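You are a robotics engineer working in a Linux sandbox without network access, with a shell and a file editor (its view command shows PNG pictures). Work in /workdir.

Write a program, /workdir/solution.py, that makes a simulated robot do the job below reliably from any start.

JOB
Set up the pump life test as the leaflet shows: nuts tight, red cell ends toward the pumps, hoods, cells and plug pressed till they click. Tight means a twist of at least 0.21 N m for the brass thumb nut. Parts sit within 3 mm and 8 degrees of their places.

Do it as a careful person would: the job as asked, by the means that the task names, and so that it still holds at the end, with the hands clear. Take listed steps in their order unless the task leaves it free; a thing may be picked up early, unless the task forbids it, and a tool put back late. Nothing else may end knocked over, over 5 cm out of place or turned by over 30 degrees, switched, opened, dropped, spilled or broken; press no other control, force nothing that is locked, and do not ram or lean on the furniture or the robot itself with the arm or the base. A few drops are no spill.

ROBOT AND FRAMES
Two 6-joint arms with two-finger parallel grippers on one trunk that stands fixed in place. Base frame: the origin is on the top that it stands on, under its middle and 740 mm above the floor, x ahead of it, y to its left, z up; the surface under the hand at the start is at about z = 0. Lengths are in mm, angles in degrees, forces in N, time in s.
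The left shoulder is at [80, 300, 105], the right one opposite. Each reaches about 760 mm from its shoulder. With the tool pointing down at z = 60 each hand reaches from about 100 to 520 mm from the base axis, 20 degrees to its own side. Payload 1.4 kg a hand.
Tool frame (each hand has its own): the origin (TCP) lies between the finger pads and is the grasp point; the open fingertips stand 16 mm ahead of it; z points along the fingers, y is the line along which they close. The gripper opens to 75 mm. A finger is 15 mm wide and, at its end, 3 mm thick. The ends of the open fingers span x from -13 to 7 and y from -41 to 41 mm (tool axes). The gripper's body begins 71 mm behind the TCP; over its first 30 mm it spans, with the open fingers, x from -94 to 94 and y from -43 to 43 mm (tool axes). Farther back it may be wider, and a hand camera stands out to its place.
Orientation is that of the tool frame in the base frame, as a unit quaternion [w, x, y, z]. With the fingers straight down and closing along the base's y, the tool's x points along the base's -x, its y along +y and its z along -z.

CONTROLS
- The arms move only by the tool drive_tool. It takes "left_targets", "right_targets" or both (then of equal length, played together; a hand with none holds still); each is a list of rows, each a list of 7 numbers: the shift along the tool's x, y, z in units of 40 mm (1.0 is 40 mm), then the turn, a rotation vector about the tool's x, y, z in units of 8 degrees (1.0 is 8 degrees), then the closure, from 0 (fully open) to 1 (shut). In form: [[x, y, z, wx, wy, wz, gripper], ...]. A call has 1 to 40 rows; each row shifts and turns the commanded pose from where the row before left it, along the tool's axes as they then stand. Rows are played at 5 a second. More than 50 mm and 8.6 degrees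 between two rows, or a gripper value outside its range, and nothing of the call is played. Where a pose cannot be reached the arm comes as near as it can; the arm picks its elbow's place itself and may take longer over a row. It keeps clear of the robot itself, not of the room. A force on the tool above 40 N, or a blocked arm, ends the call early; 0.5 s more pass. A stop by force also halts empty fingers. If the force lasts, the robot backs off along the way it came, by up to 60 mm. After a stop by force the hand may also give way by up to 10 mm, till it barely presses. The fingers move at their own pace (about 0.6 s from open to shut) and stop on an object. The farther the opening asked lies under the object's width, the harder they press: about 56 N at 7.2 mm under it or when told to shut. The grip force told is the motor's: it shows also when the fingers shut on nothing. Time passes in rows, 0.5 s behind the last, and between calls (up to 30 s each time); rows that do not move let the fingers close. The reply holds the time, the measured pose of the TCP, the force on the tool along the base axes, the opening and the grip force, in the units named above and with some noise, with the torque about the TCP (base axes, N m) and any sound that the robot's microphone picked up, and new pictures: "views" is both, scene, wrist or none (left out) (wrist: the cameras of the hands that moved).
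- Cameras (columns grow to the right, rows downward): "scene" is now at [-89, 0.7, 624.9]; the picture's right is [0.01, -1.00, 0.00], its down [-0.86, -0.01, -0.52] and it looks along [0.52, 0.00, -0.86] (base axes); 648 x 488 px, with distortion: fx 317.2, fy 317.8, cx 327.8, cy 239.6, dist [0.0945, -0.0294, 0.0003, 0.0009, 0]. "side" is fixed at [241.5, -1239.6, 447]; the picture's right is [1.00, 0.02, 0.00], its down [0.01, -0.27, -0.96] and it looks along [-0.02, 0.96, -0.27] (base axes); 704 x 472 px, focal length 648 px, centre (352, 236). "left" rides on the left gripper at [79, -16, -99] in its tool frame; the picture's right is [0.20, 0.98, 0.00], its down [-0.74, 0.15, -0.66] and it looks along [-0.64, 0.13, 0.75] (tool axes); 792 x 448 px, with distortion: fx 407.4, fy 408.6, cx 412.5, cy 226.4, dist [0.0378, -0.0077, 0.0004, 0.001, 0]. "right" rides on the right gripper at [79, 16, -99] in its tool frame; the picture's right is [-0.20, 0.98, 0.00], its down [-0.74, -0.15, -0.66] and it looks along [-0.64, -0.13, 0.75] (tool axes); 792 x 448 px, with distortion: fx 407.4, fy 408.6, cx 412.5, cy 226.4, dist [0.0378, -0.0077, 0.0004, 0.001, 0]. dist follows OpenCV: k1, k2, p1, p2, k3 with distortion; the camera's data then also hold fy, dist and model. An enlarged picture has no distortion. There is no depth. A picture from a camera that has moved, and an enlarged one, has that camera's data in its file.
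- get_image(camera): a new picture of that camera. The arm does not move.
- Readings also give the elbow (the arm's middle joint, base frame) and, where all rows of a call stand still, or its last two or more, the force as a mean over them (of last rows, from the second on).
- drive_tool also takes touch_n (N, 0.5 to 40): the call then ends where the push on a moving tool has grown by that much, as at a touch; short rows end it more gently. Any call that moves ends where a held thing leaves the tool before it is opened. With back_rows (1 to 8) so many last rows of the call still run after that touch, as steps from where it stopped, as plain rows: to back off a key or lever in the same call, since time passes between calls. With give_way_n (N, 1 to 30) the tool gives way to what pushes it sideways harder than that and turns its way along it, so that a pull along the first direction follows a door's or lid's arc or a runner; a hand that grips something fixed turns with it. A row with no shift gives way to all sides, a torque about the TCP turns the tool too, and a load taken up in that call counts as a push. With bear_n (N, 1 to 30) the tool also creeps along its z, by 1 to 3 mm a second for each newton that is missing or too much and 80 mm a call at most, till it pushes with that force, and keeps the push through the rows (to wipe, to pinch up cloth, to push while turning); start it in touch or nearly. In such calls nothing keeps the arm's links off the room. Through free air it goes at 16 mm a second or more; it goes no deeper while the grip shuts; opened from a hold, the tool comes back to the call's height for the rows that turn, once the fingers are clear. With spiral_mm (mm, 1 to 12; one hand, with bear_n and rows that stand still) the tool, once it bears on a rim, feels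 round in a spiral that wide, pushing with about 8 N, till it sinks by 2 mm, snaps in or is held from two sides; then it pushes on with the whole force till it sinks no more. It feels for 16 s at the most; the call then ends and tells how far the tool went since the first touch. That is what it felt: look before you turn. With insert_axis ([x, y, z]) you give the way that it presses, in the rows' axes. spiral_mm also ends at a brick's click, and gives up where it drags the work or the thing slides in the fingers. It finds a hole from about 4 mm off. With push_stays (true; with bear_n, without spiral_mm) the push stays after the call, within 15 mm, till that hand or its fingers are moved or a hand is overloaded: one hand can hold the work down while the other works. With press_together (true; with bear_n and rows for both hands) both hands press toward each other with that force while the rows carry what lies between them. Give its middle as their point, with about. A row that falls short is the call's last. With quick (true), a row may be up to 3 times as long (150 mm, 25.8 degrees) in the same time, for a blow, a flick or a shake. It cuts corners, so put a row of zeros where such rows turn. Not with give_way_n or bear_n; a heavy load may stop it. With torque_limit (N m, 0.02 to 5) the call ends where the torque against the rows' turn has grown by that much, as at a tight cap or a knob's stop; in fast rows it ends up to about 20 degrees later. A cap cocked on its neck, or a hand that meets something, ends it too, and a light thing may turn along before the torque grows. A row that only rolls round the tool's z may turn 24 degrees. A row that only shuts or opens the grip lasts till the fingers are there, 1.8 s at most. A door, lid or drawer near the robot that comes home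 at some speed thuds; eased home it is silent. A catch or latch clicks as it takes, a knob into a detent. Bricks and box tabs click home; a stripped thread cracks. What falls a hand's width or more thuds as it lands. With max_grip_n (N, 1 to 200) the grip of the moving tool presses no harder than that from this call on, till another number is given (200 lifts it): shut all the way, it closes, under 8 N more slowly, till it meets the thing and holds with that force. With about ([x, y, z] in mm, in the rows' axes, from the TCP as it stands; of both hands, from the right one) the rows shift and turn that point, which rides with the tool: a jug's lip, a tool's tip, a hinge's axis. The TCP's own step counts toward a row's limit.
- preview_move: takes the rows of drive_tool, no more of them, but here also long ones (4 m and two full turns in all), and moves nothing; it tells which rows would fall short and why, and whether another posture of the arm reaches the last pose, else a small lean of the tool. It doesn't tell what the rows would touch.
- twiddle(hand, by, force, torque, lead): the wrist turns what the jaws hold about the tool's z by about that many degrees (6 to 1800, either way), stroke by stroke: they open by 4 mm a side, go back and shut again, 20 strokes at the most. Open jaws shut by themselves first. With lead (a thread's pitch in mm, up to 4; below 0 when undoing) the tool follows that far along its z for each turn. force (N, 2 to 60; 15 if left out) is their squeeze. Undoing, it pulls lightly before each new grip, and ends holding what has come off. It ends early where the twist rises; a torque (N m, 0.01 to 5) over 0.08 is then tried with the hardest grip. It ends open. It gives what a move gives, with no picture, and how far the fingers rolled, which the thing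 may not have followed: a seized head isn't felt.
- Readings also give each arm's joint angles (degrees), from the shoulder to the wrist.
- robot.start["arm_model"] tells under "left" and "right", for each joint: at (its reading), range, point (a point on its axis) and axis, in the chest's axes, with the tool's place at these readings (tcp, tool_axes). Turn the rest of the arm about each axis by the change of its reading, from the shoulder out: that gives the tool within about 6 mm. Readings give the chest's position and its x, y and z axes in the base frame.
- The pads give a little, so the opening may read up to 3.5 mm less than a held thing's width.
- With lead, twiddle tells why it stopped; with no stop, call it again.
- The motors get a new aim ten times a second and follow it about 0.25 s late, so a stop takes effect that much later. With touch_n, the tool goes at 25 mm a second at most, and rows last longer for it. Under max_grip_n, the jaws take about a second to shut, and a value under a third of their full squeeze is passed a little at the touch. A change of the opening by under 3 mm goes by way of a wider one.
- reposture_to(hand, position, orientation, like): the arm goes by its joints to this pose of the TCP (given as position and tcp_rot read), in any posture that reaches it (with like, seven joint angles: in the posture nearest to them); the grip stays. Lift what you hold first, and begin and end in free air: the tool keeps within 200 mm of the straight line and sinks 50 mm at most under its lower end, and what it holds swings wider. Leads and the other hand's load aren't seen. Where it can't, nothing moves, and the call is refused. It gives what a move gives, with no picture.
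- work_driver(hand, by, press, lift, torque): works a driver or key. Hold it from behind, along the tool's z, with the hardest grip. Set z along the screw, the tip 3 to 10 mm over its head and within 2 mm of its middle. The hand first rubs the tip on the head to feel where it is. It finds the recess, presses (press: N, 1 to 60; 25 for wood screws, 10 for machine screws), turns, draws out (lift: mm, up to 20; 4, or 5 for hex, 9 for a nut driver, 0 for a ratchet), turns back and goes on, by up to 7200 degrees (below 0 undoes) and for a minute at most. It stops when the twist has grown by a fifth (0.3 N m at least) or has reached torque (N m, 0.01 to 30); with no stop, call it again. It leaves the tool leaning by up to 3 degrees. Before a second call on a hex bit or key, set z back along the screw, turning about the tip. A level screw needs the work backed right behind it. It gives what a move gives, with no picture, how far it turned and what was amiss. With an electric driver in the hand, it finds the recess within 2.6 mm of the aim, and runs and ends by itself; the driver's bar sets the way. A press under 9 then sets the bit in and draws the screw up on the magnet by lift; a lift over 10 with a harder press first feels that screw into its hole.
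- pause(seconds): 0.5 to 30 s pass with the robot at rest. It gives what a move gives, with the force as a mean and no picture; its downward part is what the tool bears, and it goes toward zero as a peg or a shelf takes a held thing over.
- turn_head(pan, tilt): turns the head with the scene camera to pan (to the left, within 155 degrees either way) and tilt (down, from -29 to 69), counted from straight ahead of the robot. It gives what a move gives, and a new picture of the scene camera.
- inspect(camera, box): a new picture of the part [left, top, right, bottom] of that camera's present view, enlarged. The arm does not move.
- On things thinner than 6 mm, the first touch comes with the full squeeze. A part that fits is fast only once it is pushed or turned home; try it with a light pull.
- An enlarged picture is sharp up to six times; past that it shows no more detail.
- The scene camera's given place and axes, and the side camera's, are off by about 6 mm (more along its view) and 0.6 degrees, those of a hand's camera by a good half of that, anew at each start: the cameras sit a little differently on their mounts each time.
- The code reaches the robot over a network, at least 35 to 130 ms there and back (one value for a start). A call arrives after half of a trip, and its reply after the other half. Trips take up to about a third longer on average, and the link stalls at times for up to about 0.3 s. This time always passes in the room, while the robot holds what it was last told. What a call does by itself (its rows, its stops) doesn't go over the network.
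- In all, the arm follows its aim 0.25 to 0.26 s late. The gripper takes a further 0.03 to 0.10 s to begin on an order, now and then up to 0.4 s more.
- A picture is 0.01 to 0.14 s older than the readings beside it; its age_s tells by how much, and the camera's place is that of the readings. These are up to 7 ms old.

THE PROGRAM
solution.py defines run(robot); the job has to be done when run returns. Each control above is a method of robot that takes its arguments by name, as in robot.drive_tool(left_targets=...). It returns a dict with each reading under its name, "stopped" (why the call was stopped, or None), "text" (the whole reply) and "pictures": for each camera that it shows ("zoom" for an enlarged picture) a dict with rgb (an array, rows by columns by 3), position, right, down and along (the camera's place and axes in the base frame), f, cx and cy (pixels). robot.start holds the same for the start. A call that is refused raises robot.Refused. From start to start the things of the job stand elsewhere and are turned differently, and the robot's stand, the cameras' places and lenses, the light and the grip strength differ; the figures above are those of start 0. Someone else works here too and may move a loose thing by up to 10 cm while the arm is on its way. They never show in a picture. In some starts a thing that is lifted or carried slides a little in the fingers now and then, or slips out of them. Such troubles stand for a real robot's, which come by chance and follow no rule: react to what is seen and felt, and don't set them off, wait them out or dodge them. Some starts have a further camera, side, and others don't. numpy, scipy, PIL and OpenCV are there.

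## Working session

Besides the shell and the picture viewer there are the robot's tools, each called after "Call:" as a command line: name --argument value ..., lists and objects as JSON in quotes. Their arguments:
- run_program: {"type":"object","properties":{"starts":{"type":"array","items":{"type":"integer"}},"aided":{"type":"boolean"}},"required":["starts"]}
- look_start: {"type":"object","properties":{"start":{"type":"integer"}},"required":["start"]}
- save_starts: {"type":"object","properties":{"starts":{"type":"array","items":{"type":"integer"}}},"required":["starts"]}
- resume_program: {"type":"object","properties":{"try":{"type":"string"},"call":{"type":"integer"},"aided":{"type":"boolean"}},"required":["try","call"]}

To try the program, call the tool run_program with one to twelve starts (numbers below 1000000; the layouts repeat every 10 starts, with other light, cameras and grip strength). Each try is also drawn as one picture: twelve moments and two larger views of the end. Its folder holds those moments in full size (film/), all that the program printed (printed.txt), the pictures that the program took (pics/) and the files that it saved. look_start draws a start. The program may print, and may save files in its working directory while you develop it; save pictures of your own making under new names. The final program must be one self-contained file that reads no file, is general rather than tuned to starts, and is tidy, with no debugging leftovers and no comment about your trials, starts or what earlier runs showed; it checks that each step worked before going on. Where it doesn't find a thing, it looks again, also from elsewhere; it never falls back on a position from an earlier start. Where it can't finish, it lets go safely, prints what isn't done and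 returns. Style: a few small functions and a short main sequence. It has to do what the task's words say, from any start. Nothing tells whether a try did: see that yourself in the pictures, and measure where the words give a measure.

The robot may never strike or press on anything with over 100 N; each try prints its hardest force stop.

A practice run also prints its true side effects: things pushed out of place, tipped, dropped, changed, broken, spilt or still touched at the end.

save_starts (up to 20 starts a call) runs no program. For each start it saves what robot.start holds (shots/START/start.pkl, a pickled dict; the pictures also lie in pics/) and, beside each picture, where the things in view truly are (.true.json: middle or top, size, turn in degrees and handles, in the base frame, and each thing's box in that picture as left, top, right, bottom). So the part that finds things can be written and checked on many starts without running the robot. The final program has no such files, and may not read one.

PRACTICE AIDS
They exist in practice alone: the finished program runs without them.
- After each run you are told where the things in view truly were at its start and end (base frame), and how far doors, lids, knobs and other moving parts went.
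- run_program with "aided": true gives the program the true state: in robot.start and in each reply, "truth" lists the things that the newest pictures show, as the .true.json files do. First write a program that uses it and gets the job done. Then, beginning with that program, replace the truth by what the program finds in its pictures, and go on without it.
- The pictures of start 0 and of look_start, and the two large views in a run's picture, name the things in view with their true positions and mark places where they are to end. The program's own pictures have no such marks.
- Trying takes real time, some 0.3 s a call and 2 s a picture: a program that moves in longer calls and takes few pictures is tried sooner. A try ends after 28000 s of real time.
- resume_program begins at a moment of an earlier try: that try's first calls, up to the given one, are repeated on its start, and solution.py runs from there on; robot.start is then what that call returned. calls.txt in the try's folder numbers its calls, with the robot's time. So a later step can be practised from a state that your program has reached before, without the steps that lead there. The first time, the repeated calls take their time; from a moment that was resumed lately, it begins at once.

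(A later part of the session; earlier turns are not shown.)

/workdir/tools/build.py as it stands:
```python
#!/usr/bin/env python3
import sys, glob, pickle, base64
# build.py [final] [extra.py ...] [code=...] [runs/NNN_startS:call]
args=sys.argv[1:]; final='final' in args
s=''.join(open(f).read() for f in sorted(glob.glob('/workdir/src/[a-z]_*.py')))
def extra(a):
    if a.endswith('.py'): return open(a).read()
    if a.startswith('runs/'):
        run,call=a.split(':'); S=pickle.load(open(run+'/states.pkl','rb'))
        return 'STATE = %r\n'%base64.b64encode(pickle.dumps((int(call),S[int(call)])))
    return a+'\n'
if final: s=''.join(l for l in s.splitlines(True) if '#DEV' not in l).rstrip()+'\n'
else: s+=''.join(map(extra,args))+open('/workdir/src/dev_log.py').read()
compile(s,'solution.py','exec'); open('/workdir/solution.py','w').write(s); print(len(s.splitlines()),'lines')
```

```bash
cd /workdir && cat src/h_job.py
```

```text
# ---------------------------------------------------------------- handling

def best_opening(arm, part, hand):
    """The opening that keeps the fingers farthest from a part and from its neighbours."""
    gaps = part.kind.width + np.arange(7, 17, 3)
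    return min(gaps, key=lambda gap: arm.strain([hand], 0, gap, arm.bench.solids())[0])


def grip(arm, part, hand):
    """Close the fingers on a part. Where they meet its tray go a little higher, where nothing, lower."""
    opening = best_opening(arm, part, hand)
    for attempt in range(3):
        arm.set_fingers(opening)
        if attempt == 0:
            arm.settle(backed(hand, headroom(part.kind)), along=5)
            arm.glide(raised(hand, 1))
        arm.settle(hand)
        arm.set_fingers(0, 40)
        note("gripped", part.kind.name, arm.gap, arm.squeeze, change_to(arm.hand, hand))  #DEV
        excess = arm.gap + 1 - part.kind.width
        if abs(excess) < 2:
            arm.bench.parts.remove(part)
            arm.load, arm.hold = part, inv(arm.hand) @ part.pose
            arm.hold[1, 3] = 0
            return
        hand = raised(hand, 1.8 * np.sign(excess))
    raise Failed(f"the fingers missed the {part.kind.name}")


def take(arm, part, grasp):
    """Look where the part is now, and grip it."""
    for doubt in (12, 4, 4):
        hand = part.pose @ grasp
        arm.opening = best_opening(arm, part, hand)
        arm.reach(arm.model.joints(backed(hand, headroom(part.kind))))
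        arm.bench.refind(arm.look(), part, doubt)
        shift = norm((part.pose @ grasp - hand)[:2, 3])
        if shift > 15:
            raise Failed(f"the {part.kind.name} has been moved")
        if shift < 4:
            break
    grip(arm, part, part.pose @ grasp)


def lift(arm):
    start, part = arm.hand, arm.load
    for height in (18, 28):
        arm.glide(backed(start, height))
        if arm.hand[2, 3] > start[2, 3] + 6:
            return
    arm.load = None
    arm.bench.parts.append(part)
    raise Failed(f"the {part.kind.name} does not come up")


def line_up(arm, goal):
    """Bring the load near a pose, and see where it and the fixture truly are."""
    arm.reach(arm.model.joints(goal @ inv(arm.hold)))
    for _ in range(3):
        view = arm.look()
        arm.check_drift(view)
        arm.check_hold(view)
        miss = change_to(goal, arm.hand @ arm.hold)
        note("line up", miss)  #DEV
        if norm(miss[:2]) < 3.5 and norm(miss[3:]) < 1.5:
            return
        arm.glide(goal @ inv(arm.hold))
        arm.swing_out(arm.joints_for(goal @ inv(arm.hold)))
    if norm(change_to(goal, arm.hand @ arm.hold)[:3]) > 6:
        raise Failed(f"the {arm.load.kind.name} has run into something")


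def press(arm, goal, till_click=False):
    """Push the load down, ever harder, till it is home. Tells whether it got there."""
    hand, foot = goal @ inv(arm.hold), arm.hold[:3, 3]
    if arm.hand[2, 3] > hand[2, 3] + 2:
        arm.glide(hand, 4)
    for force in (5, 9, 13, 17, 22) if till_click else (5, 9, 13):
        arm.push(hand, foot, [force - 2, force, force])
        above = arm.hand[2, 3] - hand[2, 3]
        home = arm.clicks and above < 5 if till_click else above < 2.5
        if home:
            break
    if force > 5:
        arm.push(hand, foot, [4])
    note("PRESSED", arm.load.kind.name, home, force, change_to(arm.hand @ arm.hold, goal))  #DEV
    return home


def insert(arm, goal):
    """Bring the load into its seat. Where it catches, lift it and try a little aside."""
    kind = arm.load.kind
    rise = kind.depth + HOVER - kind.mouth
    for attempt in range(14):
        if attempt % 2 == 0:
            line_up(arm, raised(goal, kind.depth + HOVER))
        hand = raised(goal, kind.mouth) @ inv(arm.hold)
        to_wrist = bearing(apply(hand, WRIST) - goal[:3, 3])  # a touch bends the hand the other way
        aside = [0.5, 0, 0] + turn(UP * attempt * 137) @ [0.5 * attempt ** 0.5 * (attempt > 1), 0, 0]
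        hand = pose(turn(UP * to_wrist) @ aside) @ hand
        arm.clicks = 0
        sunk = arm.dip(hand, apply(arm.hold, kind.marks), rise - 1, 8)
        note("DIP", kind.name, attempt, sunk, change_to(arm.hand @ arm.hold, goal))  #DEV
        if (sunk > 2.2 or arm.clicks) and press(arm, raised(goal, kind.thread), kind.clicks):
            return
        arm.look()  #DEV
        arm.glide(raised(hand, rise), 6)
    raise Failed(f"the {kind.name} does not go into its place")


def release(arm, opening):
    """Open the fingers without pulling at what they hold."""
    arm.load = None
    arm.move([arm.joints])
    arm.set_fingers(opening)


def let_go(arm, kind):
    hand = arm.hand
    release(arm, kind.width + 9)
    arm.glide(raised(hand, headroom(kind)))


def put_down(arm, spot):
    part = arm.load
    line_up(arm, raised(spot, 10 + HOVER))
    if not press(arm, spot):
        raise Failed(f"something is in the way of the {part.kind.name}")
    part.pose = spot
    arm.bench.parts.append(part)
    let_go(arm, part.kind)


# ---------------------------------------------------------------- nuts

TIGHT = 0.48  # N m as the motors tell it: the 0.21 asked for, the joints' friction and a margin
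RUNNING_GRIP = 30  # light enough to slip before the thread is harmed


def yaw_round(arm, goal):
    return bearing((inv(goal) @ arm.hand)[:3, 1]) - 90


def wind(arm, goal, yaws, push=0, **options):
    """Turn the hand round a nut's axis through these yaws. Tells whether the nut stopped it."""
    postures = [arm.joints_for(raised(goal, 2) @ NUT.grasp(yaw, 0)) for yaw in yaws]
    stop = arm.play(arm.aims([joints + lead_for(joints, PAD, -UP * push) for joints in postures]),
                    quick=True, **options)
    if stop and "torque" not in stop and "left the tool" not in stop:
        raise Failed(f"the {arm.name} arm was stopped: {stop}")
    return bool(stop)


def stroke_yaws(arm, goal):
    """The yaws round a nut that the wrist allows, clockwise, and the index of the present one."""
    now = yaw_round(arm, goal)
    yaws = np.array([yaw for yaw in now - arm.joints[5] + np.arange(132, -133, -11)
                     if leeway(arm.joints_for(goal @ NUT.grasp(yaw, 0))) > 3])
    if len(yaws) < 6:
        raise Failed(f"the {arm.name} wrist cannot turn the nut")
    return yaws, np.argmin(abs(yaws - now))


def regrip(arm, goal, share, force):
    """Let go of the nut and grip it anew, at that share of a stroke."""
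    release(arm, NUT.width + 11)
    yaws, now = stroke_yaws(arm, goal)
    first = int(share * len(yaws))
    wind(arm, goal, np.linspace(yaws[now], yaws[first], 2 + abs(now - first) // 2))
    arm.settle(raised(goal, 2) @ NUT.grasp(yaws[first], 0), across=2.5, along=2)
    arm.set_fingers(0, force)
    if abs(arm.gap - NUT.width) > 4:
        raise Failed("the nut is not on its stud")


def tighten(arm, goal):
    """Turn the nut in small steps with a hard grip. Tells whether the twist came well over the one asked."""
    regrip(arm, goal, 0.35, 200)
    start = yaw_round(arm, goal)
    for angle in range(3, 70, 3):
        if wind(arm, goal, [start - angle] * 4):
            break
        note("tighten", angle, arm.torque, arm.gap)  #DEV
        if arm.torque[2] > TIGHT:
            return True
    return False


def screw(arm, goal):
    """Run the nut down its stud till it meets the bar, then tighten it."""
    arm.set_fingers(0, RUNNING_GRIP)
    for stroke in range(22):
        yaws, now = stroke_yaws(arm, goal)
        met = wind(arm, goal, yaws[now:], push=3, torque_limit=0.15)
        note("stroke", stroke, len(yaws[now:]), met, change_to(arm.hand, goal)[:3], arm.torque, arm.force, arm.gap)  #DEV
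        if (met or arm.torque[2] > 0.3 or stroke > 13) and tighten(arm, goal):
            return
        regrip(arm, goal, 0, RUNNING_GRIP)
    raise Failed("the nut does not get tight")


# ---------------------------------------------------------------- the job

def seat(arm, goal):
    """Bring the gripped part home, let go, and see that it stays there."""
    kind, bench = arm.load.kind, arm.bench
    if kind.thread and norm((arm.load.pose - goal)[:2, 3]) < 5:
        goal = level(arm.load.pose, goal[2, 3])
    else:
        lift(arm)
        insert(arm, goal)
    if kind.thread:
        screw(arm, goal)
    let_go(arm, kind)
    view = arm.look()
    arm.check_drift(view)
    fit = fit_part(view, kind, goal, 1, bench.things(), depth=5)
    note("SEATED", kind.name, fit.support, change_to(fit.pose, goal), fit.count)  #DEV
    if fit.support < 0.24 or fit.pose[2, 3] > goal[2, 3] + 4.5:
        bench.parts.append(Part(kind, goal))
        raise Failed(f"the {kind.name} is not seen to sit in its place")
    bench.fill_seat(kind)


def carry_out(move):
    arm = move.arm
    arm.tried.append(move.part.pose @ move.grasp)
    take(arm, move.part, move.grasp)
    arm.tried.append(move.goal @ move.grasp)
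    try:
        if move.final:
            seat(arm, move.goal)
            arm.tried.clear()
        else:
            lift(arm)
            put_down(arm, move.goal)
    except Failed:
        arm.bench.upset.add(move.part.kind)
        raise
    arm.park()


def back_off(arm):
    """Open the fingers unless they carry a part, and raise the hand a little."""
    if not arm.load and arm.opening == 0:
        release(arm, arm.gap + 12)
    for _ in range(3):
        posture = arm.above(arm.hand, 30)
        if arm.hand[2, 3] > 130 or posture is None:
            return
        arm.glide(arm.model.tool(posture))
        if effort(arm.joints, posture) < 0.5:
            break
        arm.aim = arm.joints
    arm.swing_out(arm.joints)


def set_aside(arm):
    """Put the load, if there is one, down wherever that is easiest, and upright if it can be."""
    part, bench = arm.load, arm.bench
    if not part:
        return
    grasp = inv(arm.hold)
    for tilt in (0, 12, 90, 102, 180):
        rests = [part.pose] if part.kind is BAR else rests_for(part.kind, grasp, free_spots(bench, part), tilt)
        costs = arm.strain([rest @ grasp for rest in rests], 20, part.kind.width + 5, bench.solids())
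        if costs.min() < np.inf:
            break
    best = rests[costs.argmin()]
    arm.tried.append(best @ grasp)
    put_down(arm, best)


def withdraw(arm):
    """After a failed step: get the hand free and empty, and park it."""
    for step in (back_off, set_aside, set_aside, Arm.park, set_aside, Arm.park):
        try:
            step(arm)
        except (Failed, arm.robot.Refused) as trouble:
            print(f"While withdrawing, {trouble}.")
            note("FAILED withdraw", trouble)  #DEV


def look_round(arms, point, turns):
    """Pictures of a point from these directions, or others, by the nearer hand unless it is at that arm's foot."""
    near, far = arms[::1 if point[1] > 0 else -1]
    own = [(near, far, yaw, 0) for yaw in (*turns, -80, 80, -108, 108)]
    across = [(far, near, yaw, 30) for yaw in (*turns, -28, 28)]
    options = own + across if norm(off_foot(pose(point))) > 170 else across + own
    wanted = len(turns)
    for arm, other, yaw, lean in options:
        posture = arm.viewpoint(point, bearing(point - arm.model.foot[:3, 3]) + yaw, lean, point[2] + 70)
        if wanted and posture is not None:
            other.park()
            with contextlib.suppress(Failed):
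                view = arm.look_from(posture)
                arm.check_drift(view)
                wanted -= 1
                yield view


def examine(arms, part, spread):
    """Look at a part from three sides to see how it lies. Tells whether it is there."""
    kind, bench = part.kind, arms[0].bench
    views = list(look_round(arms, kind.middle(part.pose), (-55, 0, 55)))
    frame = resting_pose(views, kind, part.pose, spread, bench.trays + bench.things(part))
    if frame is not None:
        part.lie(frame)
    note("EXAMINED", kind.name, len(views), frame is not None, kind.middle(part.pose), part.pose[:3, 2], part.stray)  #DEV
    return frame is not None


def find_fallen(kind, arms, bench, overviews):
    """Look for the missing parts of a kind in the next seat, near where one was last held, then all over."""
    goal = bench.next_seat(kind)
    frame = pose_in_seat(list(look_round(arms, goal[:3, 3], (-30, 0, 30))), kind, goal, bench.things())
    note("IN SEAT", frame is not None and change_to(frame, goal))  #DEV
    if frame is not None:
        bench.parts.append(Part(kind, frame))
        bench.parts[-1].lie(frame)
    places = [*bench.last_held, *box((190, 370), (-220, 0, 220), [0])]
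    views = itertools.chain(overviews, (view for place in places for view in look_round(arms, place, (-40, 40))))
    examined = []
    while bench.lacks(kind) and (view := next(views, None)):
        limit = len(examined) + 3
        for fit in stray_sightings(view, kind, bench.trays + bench.things(), bench.known(kind)):
            middle = kind.middle(fit.pose)
            if bench.lacks(kind) and len(examined) < limit and all(norm(middle - other) > 12 for other in examined):
                note("stray", fit.support, fit.count, middle, fit.pose[:3, 2])  #DEV
                examined.append(middle)
                bench.parts.append(Part(kind, fit.pose))
                if not examine(arms, bench.parts[-1], fit.spread()):
                    bench.parts.pop()


def search(kind, arms, bench):
    """Find the loose parts, and of this kind also those that may have fallen."""
    overviews = bench.survey()
    for part in bench.loose(kind):
        if kind in bench.upset and all(norm(part.pose[:3, 3] - place) > 8 for place in bench.first_places):
            examine(arms, part, np.eye(6) * 16)
    if bench.lacks(kind):
        find_fallen(kind, arms, bench, overviews)
    for arm in arms:
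        arm.park()


def fit_all(kind, arms, bench):
    """Seat all parts of a kind. After a failed step, clear the hands and begin anew with a look."""
    failures = 0
    for _ in range(24):
        try:
            checkpoint(arms, bench)  #DEV
            search(kind, arms, bench)
            move = next_move(arms, bench, kind)
            note("MOVE", kind.name, move.arm.name, move.final, move.cost, move.part.pose[:3, 3], move.goal[:3, 3], "lean", np.degrees(np.arcsin(-move.grasp[2, 0])))  #DEV
            carry_out(move)
        except (Failed, bench.robot.Refused) as trouble:
            note("FAILED", trouble, [f.name for f in traceback.extract_tb(trouble.__traceback__)])  #DEV
            for arm in arms:
                withdraw(arm)
            failures += 1
            if failures > 7:
                raise
            print(f"Trying again, as {trouble}.")
        if not bench.open_seats[kind]:
            return
    raise Failed(f"a {kind.name} cannot be brought to its place")


def prepare(robot, bench):
    """Clear the head camera's view, find the fixture and the parts, and calibrate the arms."""
    arms = [Arm(robot, bench, name) for name in ("left", "right")]
    for arm in arms:
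        rising = [arm.above(arm.hand, height) for height in (15, 30, 50, 70)]
        arm.move(paced([arm.aim, *rising, PARKED * [arm.side, 1, 1, 1, 1, 1]]))
    bench.find_fixture()
    bench.survey()
    bench.note_layout()
    for arm in arms:
        arm.calibrate()
        arm.park()
    return arms


def run(robot):
    bench = Bench(robot)
    try:
        arms = prepare(robot, bench)
        for kind in KINDS:
            fit_all(kind, arms, bench)
        print("The pump life test is set up.")
    except (Failed, robot.Refused) as trouble:
        note("GIVEUP", trouble)  #DEV
        left = ", ".join(f"{len(seats)} {kind.name}" for kind, seats in bench.open_seats.items() if seats)
        print(f"Stopped, as {trouble}. Not fitted: {left}.")
    if bench.fixture is not None: bench.look(bench.fixture[:3, 3] + [30, 0, 30], 170)  #DEV
    note("ALLDONE", {k.name: len(v) for k, v in bench.open_seats.items() if v})  #DEV
```

```bash
cd /workdir && cat > exp/h_only.py <<'E'
_fit_all_only = fit_all
def fit_all(kind, arms, bench):
    if kind.name in ONLY and bench.open_seats[kind]: _fit_all_only(kind, arms, bench)
E
grep -n "Kind(" src/b_shapes.py | head -20; cat src/dev_log.py; grep -n "hollow\|def right_way_round" -A0 src/*.py
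```

```text
152:SOCKET = Kind(
157:PUMP = Kind(
165:BAR = Kind(
176:NUT = Kind(
183:HOOD = Kind(
189:CELL = Kind(
197:PLUG = Kind(
import pickle, time, traceback
np.set_printoptions(precision=2, suppress=True, linewidth=250)
_LOG = open('log.txt', 'w'); _VIEWS = open('views.pkl', 'wb'); _S = dict(calls=0, t=0, t0=time.time())
def note(*a):
    print('[%d %.0fs %.0fr]' % (_S['calls'], _S['t'], time.time() - _S['t0']), *[round(float(x), 2) if isinstance(x, (float, np.floating)) else x for x in a], file=_LOG, flush=True)
def note_reply(arm, r):
    _S['t'] = r.get('time_s', 0)
    extra = {k: v for k, v in r.items() if not k.startswith(('left_', 'right_', 'chest', 'head', 'time_s', 'text', 'pictures', 'arm_model', 'truth')) and 'joints allow' not in k and v is not None}
    if extra: note('   REPLY', extra, 'F', arm.force, 'M', arm.torque, 'gap', arm.gap)
    elif norm(arm.force) > 16: note('   force', arm.force)
_PENDING = []
def flush_views():
    for n, v, e in _PENDING: pickle.dump(dict(call=n, pose=v.pose, stated=v.stated, **e), _VIEWS)
    _VIEWS.flush(); _PENDING.clear()
def note_view(view, o):
    flush_views(); b = getattr(o, 'bench', o); view.call = _S['calls']
    _PENDING.append((_S['calls'], view, dict(balance=o.balance, name=getattr(o, 'name', 'zoom'), gap=getattr(o, 'gap', None), mount=o.model.mount if hasattr(o, 'model') else None, fixture=getattr(b, 'fixture', None), seats={k.name: len(v) for k, v in b.open_seats.items()},
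        hold=getattr(o, 'hold', None), load=o.load.kind.name if getattr(o, 'load', None) else None, parts=[(p.kind.name, p.pose) for p in getattr(b, 'parts', [])])))
class _Counting:
    def __init__(s, r): s._r = r; s.start = r.start; s.Refused = r.Refused
    def __getattr__(s, n):
        f = getattr(s._r, n)
        def g(**k):
            _S['calls'] += 1
            return f(**k)
        return g
_run = run
def run(robot):
    try: _run(_Counting(robot))
    except Exception: note('CRASH', traceback.format_exc())
    finally: flush_views(); note('END')
_STATES = {}
def old_bracket(side): return pose([78.9, -16.4 * side, -100.15], Rotation.from_matrix([[0.2028 * side, -0.7388, -0.6426], [0.9792, 0.153 * side, 0.1332 * side], [0, -0.6563, 0.7545]]).as_matrix())
def checkpoint(arms, bench):
    ov = bench.overview
    _STATES[_S['calls']] = dict(ov=dict(f=ov.f, centre=ov.centre, size=ov.size, pose=ov.pose, stated=ov.stated), b={k: getattr(bench, k) for k in ('balance', 'correction', 'fixture', 'last_held')}, trays=[(p, len(t)) for p, t in bench.trays],
        parts=[(p.kind.name, p.pose) for p in bench.parts], filled={k.name: len(k.seats) - len(bench.open_seats[k]) for k in KINDS},
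        arms=[dict(errors=a.model.errors, bracket=a.model.bracket, a={k: getattr(a, k) for k in ('balance', 'drift', 'opening', 'aim', 'slack')}) for a in arms])
    pickle.dump(_STATES, open('states.pkl', 'wb'))
if 'STATE' in globals():
    _run0 = _run
    def _run(robot):
        st = dict(robot.start); st['pictures'] = dict.fromkeys(('scene', 'left', 'right'), dict(f=1, cx=1, cy=1, rgb=np.zeros((9, 9, 3), np.uint8), right=[1, 0, 0], down=[0, 1, 0], along=[0, 0, 1], position=[0, 0, 0]))
        if 'left_position' not in st: st.update({k: v for k, v in robot.pause(seconds=0.5).items() if k != 'pictures'})
        robot.start = st; _run0(robot)
    def prepare(robot, bench):
        import base64
        call, s = pickle.loads(base64.b64decode(STATE)); _S['calls'] += call
        vars(bench.overview).update(s['ov']); vars(bench).update(s['b']); K = {k.name: k for k in KINDS}
        bench.trays = [(p, PUMP.tray if n == 2 else BAR.tray) for p, n in s.get('trays', [(bench.fixture @ pose([160, 0, 0]), 3)] + [(bench.fixture @ pose([x, y, 0]), 2) for x in (80, 140) for y in (220, 280)])]
        for n, c in s['filled'].items():
            for _ in range(c): bench.fill_seat(K[n])
        arms = [Arm(robot, bench, name) for name in ("left", "right")]
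        for a, d in zip(arms, s['arms']): a.model.bracket = d.get('bracket', old_bracket(a.side)); a.model.adopt(d['errors']); vars(a).update(d['a'])
        return arms
src/b_shapes.py:100:    hollow: int = 0  # where little else tells its ends apart: 1 if it is open at the top, -1 if at the foot
--
src/b_shapes.py:156:    patch=(15, 300, 2200), width=34, tips=10, seats=row(PUMP_ROW, STATIONS[::-1], 12), depth=6, mouth=6, hollow=1)
--
src/b_shapes.py:203:    clicks=True, hollow=-1)
--
src/f_bench.py:68:def right_way_round(kind, fits):
src/f_bench.py:69:    """Whether the end of a hollow part that these fits show best looks open, or plain, as it should."""
--
src/f_bench.py:77:    return not kind.hollow or (shades.std() > 1 + 0.085 * shades.mean()) == (facing(fit) * kind.hollow > 0)
```

```bash
cd /workdir && cat src/a_head.py src/b_shapes.py
```

```text
"""Sets up the pump life test: sockets, pumps, clamp bar, nuts, hoods, cells, plug.

Things are located by fitting their outlines to the pictures. The fixture is the reference for
all cameras and for the arms' joint errors. Units are mm, degrees and N; a pose is a 4 x 4 matrix.
"""
import contextlib
import copy
import itertools
from dataclasses import dataclass, replace
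from typing import Callable

import cv2
import numpy as np
from scipy.ndimage import gaussian_filter1d
from scipy.optimize import least_squares
from scipy.spatial import ConvexHull
from scipy.spatial.transform import Rotation

inv, norm = np.linalg.inv, np.linalg.norm


class Failed(Exception):
    """A step did not work."""


# ---------------------------------------------------------------- poses

UP = np.array([0.0, 0.0, 1.0])
DOWN = np.diag([-1.0, 1.0, -1.0])


def pose(place=(0, 0, 0), axes=np.eye(3)):
    result = np.eye(4)
    result[:3, :3], result[:3, 3] = axes, place
    return result


def turn(vector):
    return cv2.Rodrigues(np.radians(np.asarray(vector, float)))[0]


def turn_vector(axes):
    return Rotation.from_matrix(axes).as_rotvec(degrees=True)


def apply(frame, points):
    return np.asarray(points, float) @ frame[:3, :3].T + frame[:3, 3]


def nudged(frame, change):
    """The pose shifted along, and turned in place about, the base axes."""
    return pose(frame[:3, 3] + change[:3], turn(change[3:]) @ frame[:3, :3])


def change_to(goal, frame):
    return np.r_[goal[:3, 3] - frame[:3, 3], turn_vector(goal[:3, :3] @ frame[:3, :3].T)]


def raised(frame, height):
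    return pose(UP * height) @ frame


def spun(frame, yaw):
    return frame @ pose(axes=turn(UP * yaw))


def level(frame, height=0):
    """The pose set flat, at that height."""
    return pose([*frame[:2, 3], height], turn(UP * bearing(frame[:3, 0])))


def tilt_of(frame):
    return np.degrees(np.arctan2(norm(frame[:2, 2]), frame[2, 2]))


def attitude(yaw, lean=0):
    """Tool axes: fingers down, their tips swung ahead by lean, all turned left by yaw."""
    return turn([0, 0, yaw]) @ turn([0, -lean, 0]) @ DOWN


def bearing(vector):
    return np.degrees(np.arctan2(vector[1], vector[0]))


# ---------------------------------------------------------------- shapes

# Colour cues: weights on red, green and blue whose sum is larger inside an outline than outside.
LIGHT = np.array([0.5, 0.3, 0.2])
DARK = np.array([-0.1, -0.35, -0.55])
RED = np.array([0.7, -0.7, 0.0])
WARM = np.array([0.7, 0.0, -0.7])
YELLOW = np.array([-0.7, 1.5, -0.9])
GREEN = np.array([-0.7, 1.0, -0.5])
BLUE = np.array([-0.6, 0.1, 0.6])
GREY = np.array([0.8, 0.0, -0.4])


class Piece:
    """A convex piece of a thing. With a cue its outline is looked for; if solid it blocks."""

    def __init__(self, points, cue=None, solid=True):
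        self.points, self.cue = np.array(points, float), cue
        self.middle = self.points.mean(0)
        self.radius = norm(self.points - self.middle, axis=1).max()
        self.faces = np.unique(ConvexHull(self.points).equations.round(4), axis=0) if solid else None

    def hull(self):
        """Points spread over its sides, from its first end face to its last."""
        first, last = np.split(self.points, 2) if len(self.points) == 8 else (self.points[:36:4], self.points[-36::4])
        return np.linspace(first, last, 2 + int(norm(first[0] - last[0]) / 12)).reshape(-1, 3)


def box(xs, ys, zs):
    return np.array(list(itertools.product(xs, ys, zs)), float)


def lathe(profile, x=0, y=0):
    """Points on upright circles, each given as (radius, height)."""
    angles = np.radians(np.arange(0, 360, 10))
    return np.concatenate([np.c_[x + r * np.cos(angles), y + r * np.sin(angles), np.full(36, z)]
                           for r, z in profile])


# The fixture's frame lies under the middle of its plate, x from the cell holders to the pumps.
STATIONS, POSTS, PUMP_ROW, PIN = (75, 25, -25, -75), (124, -124), 40, (-40, -124)


def fixture_pieces():
    pieces = [Piece(box((-79.7, 79.9), (-149.8, 149.8), (0, 11.8)), GREY),
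              Piece(lathe([(13, 12), (13, 14.6)], *PIN), DARK),
              Piece(lathe([(4.8, 14.6), (4.8, 23.6), (2.8, 25.6)], *PIN), WARM)]
    for y in STATIONS:
        sides = (y - 11, y + 11)
        pieces += [Piece(np.r_[box((-9.8, 1.8), sides, (12, 27.2)), box((-7.8, 1.8), sides, [29.2])], RED),
                   Piece(box((-67, -9.8), sides, (12, 14.6)), DARK),
                   Piece(box((-67, -63), sides, (12, 29)), DARK),
                   Piece(lathe([(21.3, 17.3)], PUMP_ROW, y), LIGHT, solid=False)]
        pieces += [Piece(box(xs, (y + 7.5 * s, y + 11 * s), (12, 25)))
                   for s in (1, -1) for xs in ((-67, -53), (-19, -9.8))]
    for y in POSTS:
        pieces += [Piece(lathe([(9, 12), (9, 80)], PUMP_ROW, y)),
                   Piece(lathe([(9, 80)], PUMP_ROW, y), GREY, solid=False),
                   Piece(lathe([(4, 80), (4, 103.5), (2.5, 105)], PUMP_ROW, y))]
    return pieces


def finger_pieces(gap):
    """The fingers in the tool frame."""
    tip = np.r_[box((6.2, -4.8), (-0.1, 2.6), [14.1]), box([6.35], (-0.1, 6.3), [-6.85]),
                box([-23.3], (-0.1, 4), [-6.85])]
    rim = np.r_[box((7, -6), (-0.7, 3.5), [15]), box((7.5, -25), (-0.7, 7.5), [-7])]
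    root = np.r_[box((8, -26), (-1, 8), [-5]), box((10, -80), (-1, 27), (-48, -80))]
    return [[Piece((points + [0, gap / 2, 0]) * [1, side, 1], cue) for side in (1, -1)]
            for points, cue in ((tip, DARK), (rim, None), (root, None))]


FIXTURE = fixture_pieces()
LEAFLET = Piece(np.r_[box((212, 400), (-150, 300), [0]), box([400], (-150, 300), [265])])  # behind the fixture
ROBOT = [Piece(np.r_[lathe([(55, 0)]), lathe([(30, 400)], -80)]),  # the head's mast and the arms' feet
         *[Piece(lathe([(40, 0), (40, 75)], 60, y)) for y in (300, -300)],
         *[Piece(box((24, 96), (y - 100, y + 100), (0, 8))) for y in (300, -300)]]
PAD = np.array([-1.0, 0.0, 9.0])  # the point between the fingertips that grips


@dataclass(eq=False)
class Kind:
    """A sort of part. Its frame lies under its middle, a cell's on its axis; lengths run along x."""
    name: str
    pieces: list
    masks: Callable  # from red, green and blue to masks, one of which shows its coloured patch
    patch: tuple  # that patch's height, and its least and greatest area
    width: float  # between the fingers
    tips: float  # how far down the fingertips reach
    seats: list  # its places on the fixture
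    depth: float  # how high above such a place it is clear of everything
    mouth: float  # how high above it the close fit begins
    rests: tuple = (0, 12)  # the heights at which it may wait, the usual one first
    round: bool = True
    leans: tuple = (22, 32, 12, 0, -15, -28, 40, -35, -40)  # of the fingers that grip it, the best first
    clicks: bool = False
    thread: float = 0  # how far it is screwed down
    weight: float = 0.3
    tray: tuple = ()  # what it stands in at first
    hollow: int = 0  # where little else tells its ends apart: 1 if it is open at the top, -1 if at the foot

    def __post_init__(self):
        self.bulk = np.concatenate([piece.hull() for piece in self.pieces if piece.faces is not None])
        self.height = self.bulk[:, 2].max()
        marked = next(piece.points for piece in self.pieces if piece.cue is not None)
        self.centre = (marked.min(0) + marked.max(0)) / 2
        self.marks = np.zeros((1, 3)) if self.round else np.outer([0.9, -0.9], [self.bulk[:, 0].max(), 0, 0])

    def grasp(self, yaw, lean):
        """The hand's pose in the part's frame."""
        axes = attitude(yaw, lean)
        lowest = ((box((6.2, -4.8), [0], [14.1]) - PAD) @ axes[2]).min()
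        return pose(UP * (self.tips - lowest) - axes @ PAD, axes)

    def middle(self, frame):
        return apply(frame, self.centre)

    def falls(self, frame):
        """The poses in which it may have come to lie with its middle at a level pose."""
        if self.round:
            tilts = (45, 90) if self.thread else [90]
            turns = [(0, 0), (0, 180), *itertools.product(range(0, 360, 30), tilts)]
        else:
            turns = itertools.product((0, 180), (-15, 0, 15))
        return [spun(frame, yaw) @ pose(axes=turn([0, tilt, 0])) @ pose(-self.centre) for yaw, tilt in turns]

    def resting(self, axes, spot):
        """The pose with these axes in which it touches the table, its middle over a spot."""
        bulk = self.bulk @ axes.T
        return pose([*(spot[:2] - bulk.mean(0)[:2]), -bulk[:, 2].min()], axes)


@dataclass(eq=False)
class Part:
    kind: Kind
    pose: np.ndarray
    stray: bool = False  # it does not stand as usual, but as it fell

    def lie(self, frame):
        """Take on a pose that was seen, set flat if that is how it stands."""
        if self.kind is CELL:
            frame = frame @ pose(axes=turn([-bearing(frame[2, [2, 1]]), 0, 0]))
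        rest = min(self.kind.rests, key=lambda height: abs(height - frame[2, 3]))
        self.stray = tilt_of(frame) > 8 or abs(rest - frame[2, 3]) > 2
        self.pose = frame if self.stray else level(frame, rest)


def row(x, ys, z, yaw=0):
    return [pose([x, y, z], turn(UP * yaw)) for y in ys]


SOCKET = Kind(
    "socket",
    [Piece(lathe([(16.4, 0), (17, 9), (17, 25.7)]), DARK), Piece(lathe([(12.7, 25.9)]), -LIGHT, solid=False)],
    lambda r, g, b: [(r < level) & (b < 1.35 * r + 6) & (r < 1.5 * b + 6) for level in (22, 36, 85)],
    patch=(15, 300, 2200), width=34, tips=10, seats=row(PUMP_ROW, STATIONS[::-1], 12), depth=6, mouth=6, hollow=1)
PUMP = Kind(
    "pump",
    [Piece(lathe([(12, 0), (12, 22.3)])), Piece(lathe([(12.3, 22.3), (12.3, 32.8)]), GREEN),
     Piece(lathe([(12.3, 32.8), (12.5, 51.9)]), LIGHT), Piece(lathe([(12.5, 51.9), (12.5, 53.9)]), DARK),
     Piece(lathe([(12.5, 53.9), (12.5, 61)]), LIGHT), Piece(lathe([(8, 61), (8, 94)]))],
    lambda r, g, b: [(g > (1 + lead) * r) & (g > (1 + 0.6 * lead) * b) for lead in (0.6, 0.3)],
    patch=(27, 60, 600), width=24.5, tips=39, seats=row(PUMP_ROW, STATIONS[::-1], 18), depth=20, mouth=20,
    rests=(8, 0), tray=(Piece(box((-30, 30), (-30, 30), (0, 6))), Piece(lathe([(17, 6), (17, 23)]))))
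BAR = Kind(
    "bar",
    [Piece(box((-137.8, 137.8), (-20.8, 20.8), (0, 6.7)), WARM),
     *[Piece(lathe([(19.1, 6.7), (19.1, 11.8)], x), -WARM) for x in STATIONS],
     *[Piece(lathe([(4.5, 6.9)], x), -WARM, solid=False) for x in POSTS]],
    lambda r, g, b: [cv2.morphologyEx(np.uint8((r > ratio * g) & (g > ratio * b)), cv2.MORPH_CLOSE, np.ones((9, 9)))
                     for ratio in (1.55, 1.3)],
    patch=(7, 5000, 16000), width=42, tips=-3, seats=row(PUMP_ROW, [0], 80, 90), depth=35, mouth=25,
    rests=(14, 0), round=False, leans=(22, 30, 38, 46), weight=3.0,
    tray=(Piece(box((-28, 28), (-100, 100), (0, 6))),
          *[Piece(box((-24, 24), (y - 4, y + 4), (6, 14))) for y in (50, -50)]))
NUT = Kind(
    "nut",
    [Piece(lathe([(8.8, 0), (8.8, 5.1)])), Piece(lathe([(14, 5.1), (14, 15)]), YELLOW),
     *[Piece(lathe([(4.2, z)]), -YELLOW, solid=False) for z in (15.2, -0.2)]],
    lambda r, g, b: [(g > ratio * b) & (r > g) & (r < 1.6 * g) for ratio in (1.8, 1.4)],
    patch=(15, 250, 1300), width=28, tips=4, seats=row(PUMP_ROW, POSTS, 87), depth=18, mouth=18,
    thread=7.5, leans=(0, 12, 24, -15, -28, 38, -35, 45))
HOOD = Kind(
    "hood",
    [Piece(lathe([(14.55, 0), (14.55, 42.8)]), LIGHT), Piece(lathe([(14.6, 42.8), (14.6, 47.8), (12.4, 50)]), GREY)],
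    lambda r, g, b: [np.minimum(r, b) > level for level in range(85, 240, 15)],
    patch=(45, 300, 2200), width=29, tips=28, seats=row(PUMP_ROW, STATIONS, 87), depth=26, mouth=5,
    clicks=True)
CELL = Kind(
    "cell",
    [Piece(np.roll(lathe(profile), 1, 1), cue, solid=len(profile) > 1) for profile, cue in (
        ([(7.1, -24.9), (7.1, 14.9)], BLUE), ([(7.1, 14.9), (7.1, 24.2)], RED),
        ([(6.7, 24.4)], BLUE), ([(4.9, 24.4)], -BLUE))],
    lambda r, g, b: [b - r > level for level in (60, 80, 100)],
    patch=(0, 200, 900), width=14.3, tips=-2.8, seats=row(-36, STATIONS, 21.8), depth=15, mouth=13,
    rests=(13.2, 7.2, 19.2), round=False, leans=(26, 32, 20, 10, 0, -15, -28), clicks=True)
PLUG = Kind(
    "plug",
    [Piece(lathe([(11, 0), (11, 21.8), (8.8, 24)]), RED), Piece(lathe([(5.3, -0.2)]), -RED, solid=False)],
    lambda r, g, b: [(r > ratio * np.maximum(g, 0.87 * b)) & (r > 50) & (g - b < 0.3 * r / ratio)
                     for ratio in (2.3, 1.8, 1.5)],
    patch=(14, 200, 1000), width=22, tips=7, seats=row(PIN[0], PIN[1:], 14.6), depth=11, mouth=11,
    clicks=True, hollow=-1)
KINDS = (SOCKET, PUMP, BAR, NUT, HOOD, CELL, PLUG)  # in the leaflet's order
```

```bash
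cd /workdir && python3 tools/build.py "DROPS={'socket':1,'plug':1,'cell':1}; LAST='plug'; ONLY=['socket','cell','plug']" exp/h_drop.py exp/h_only.py
```

```text
1904 lines
```

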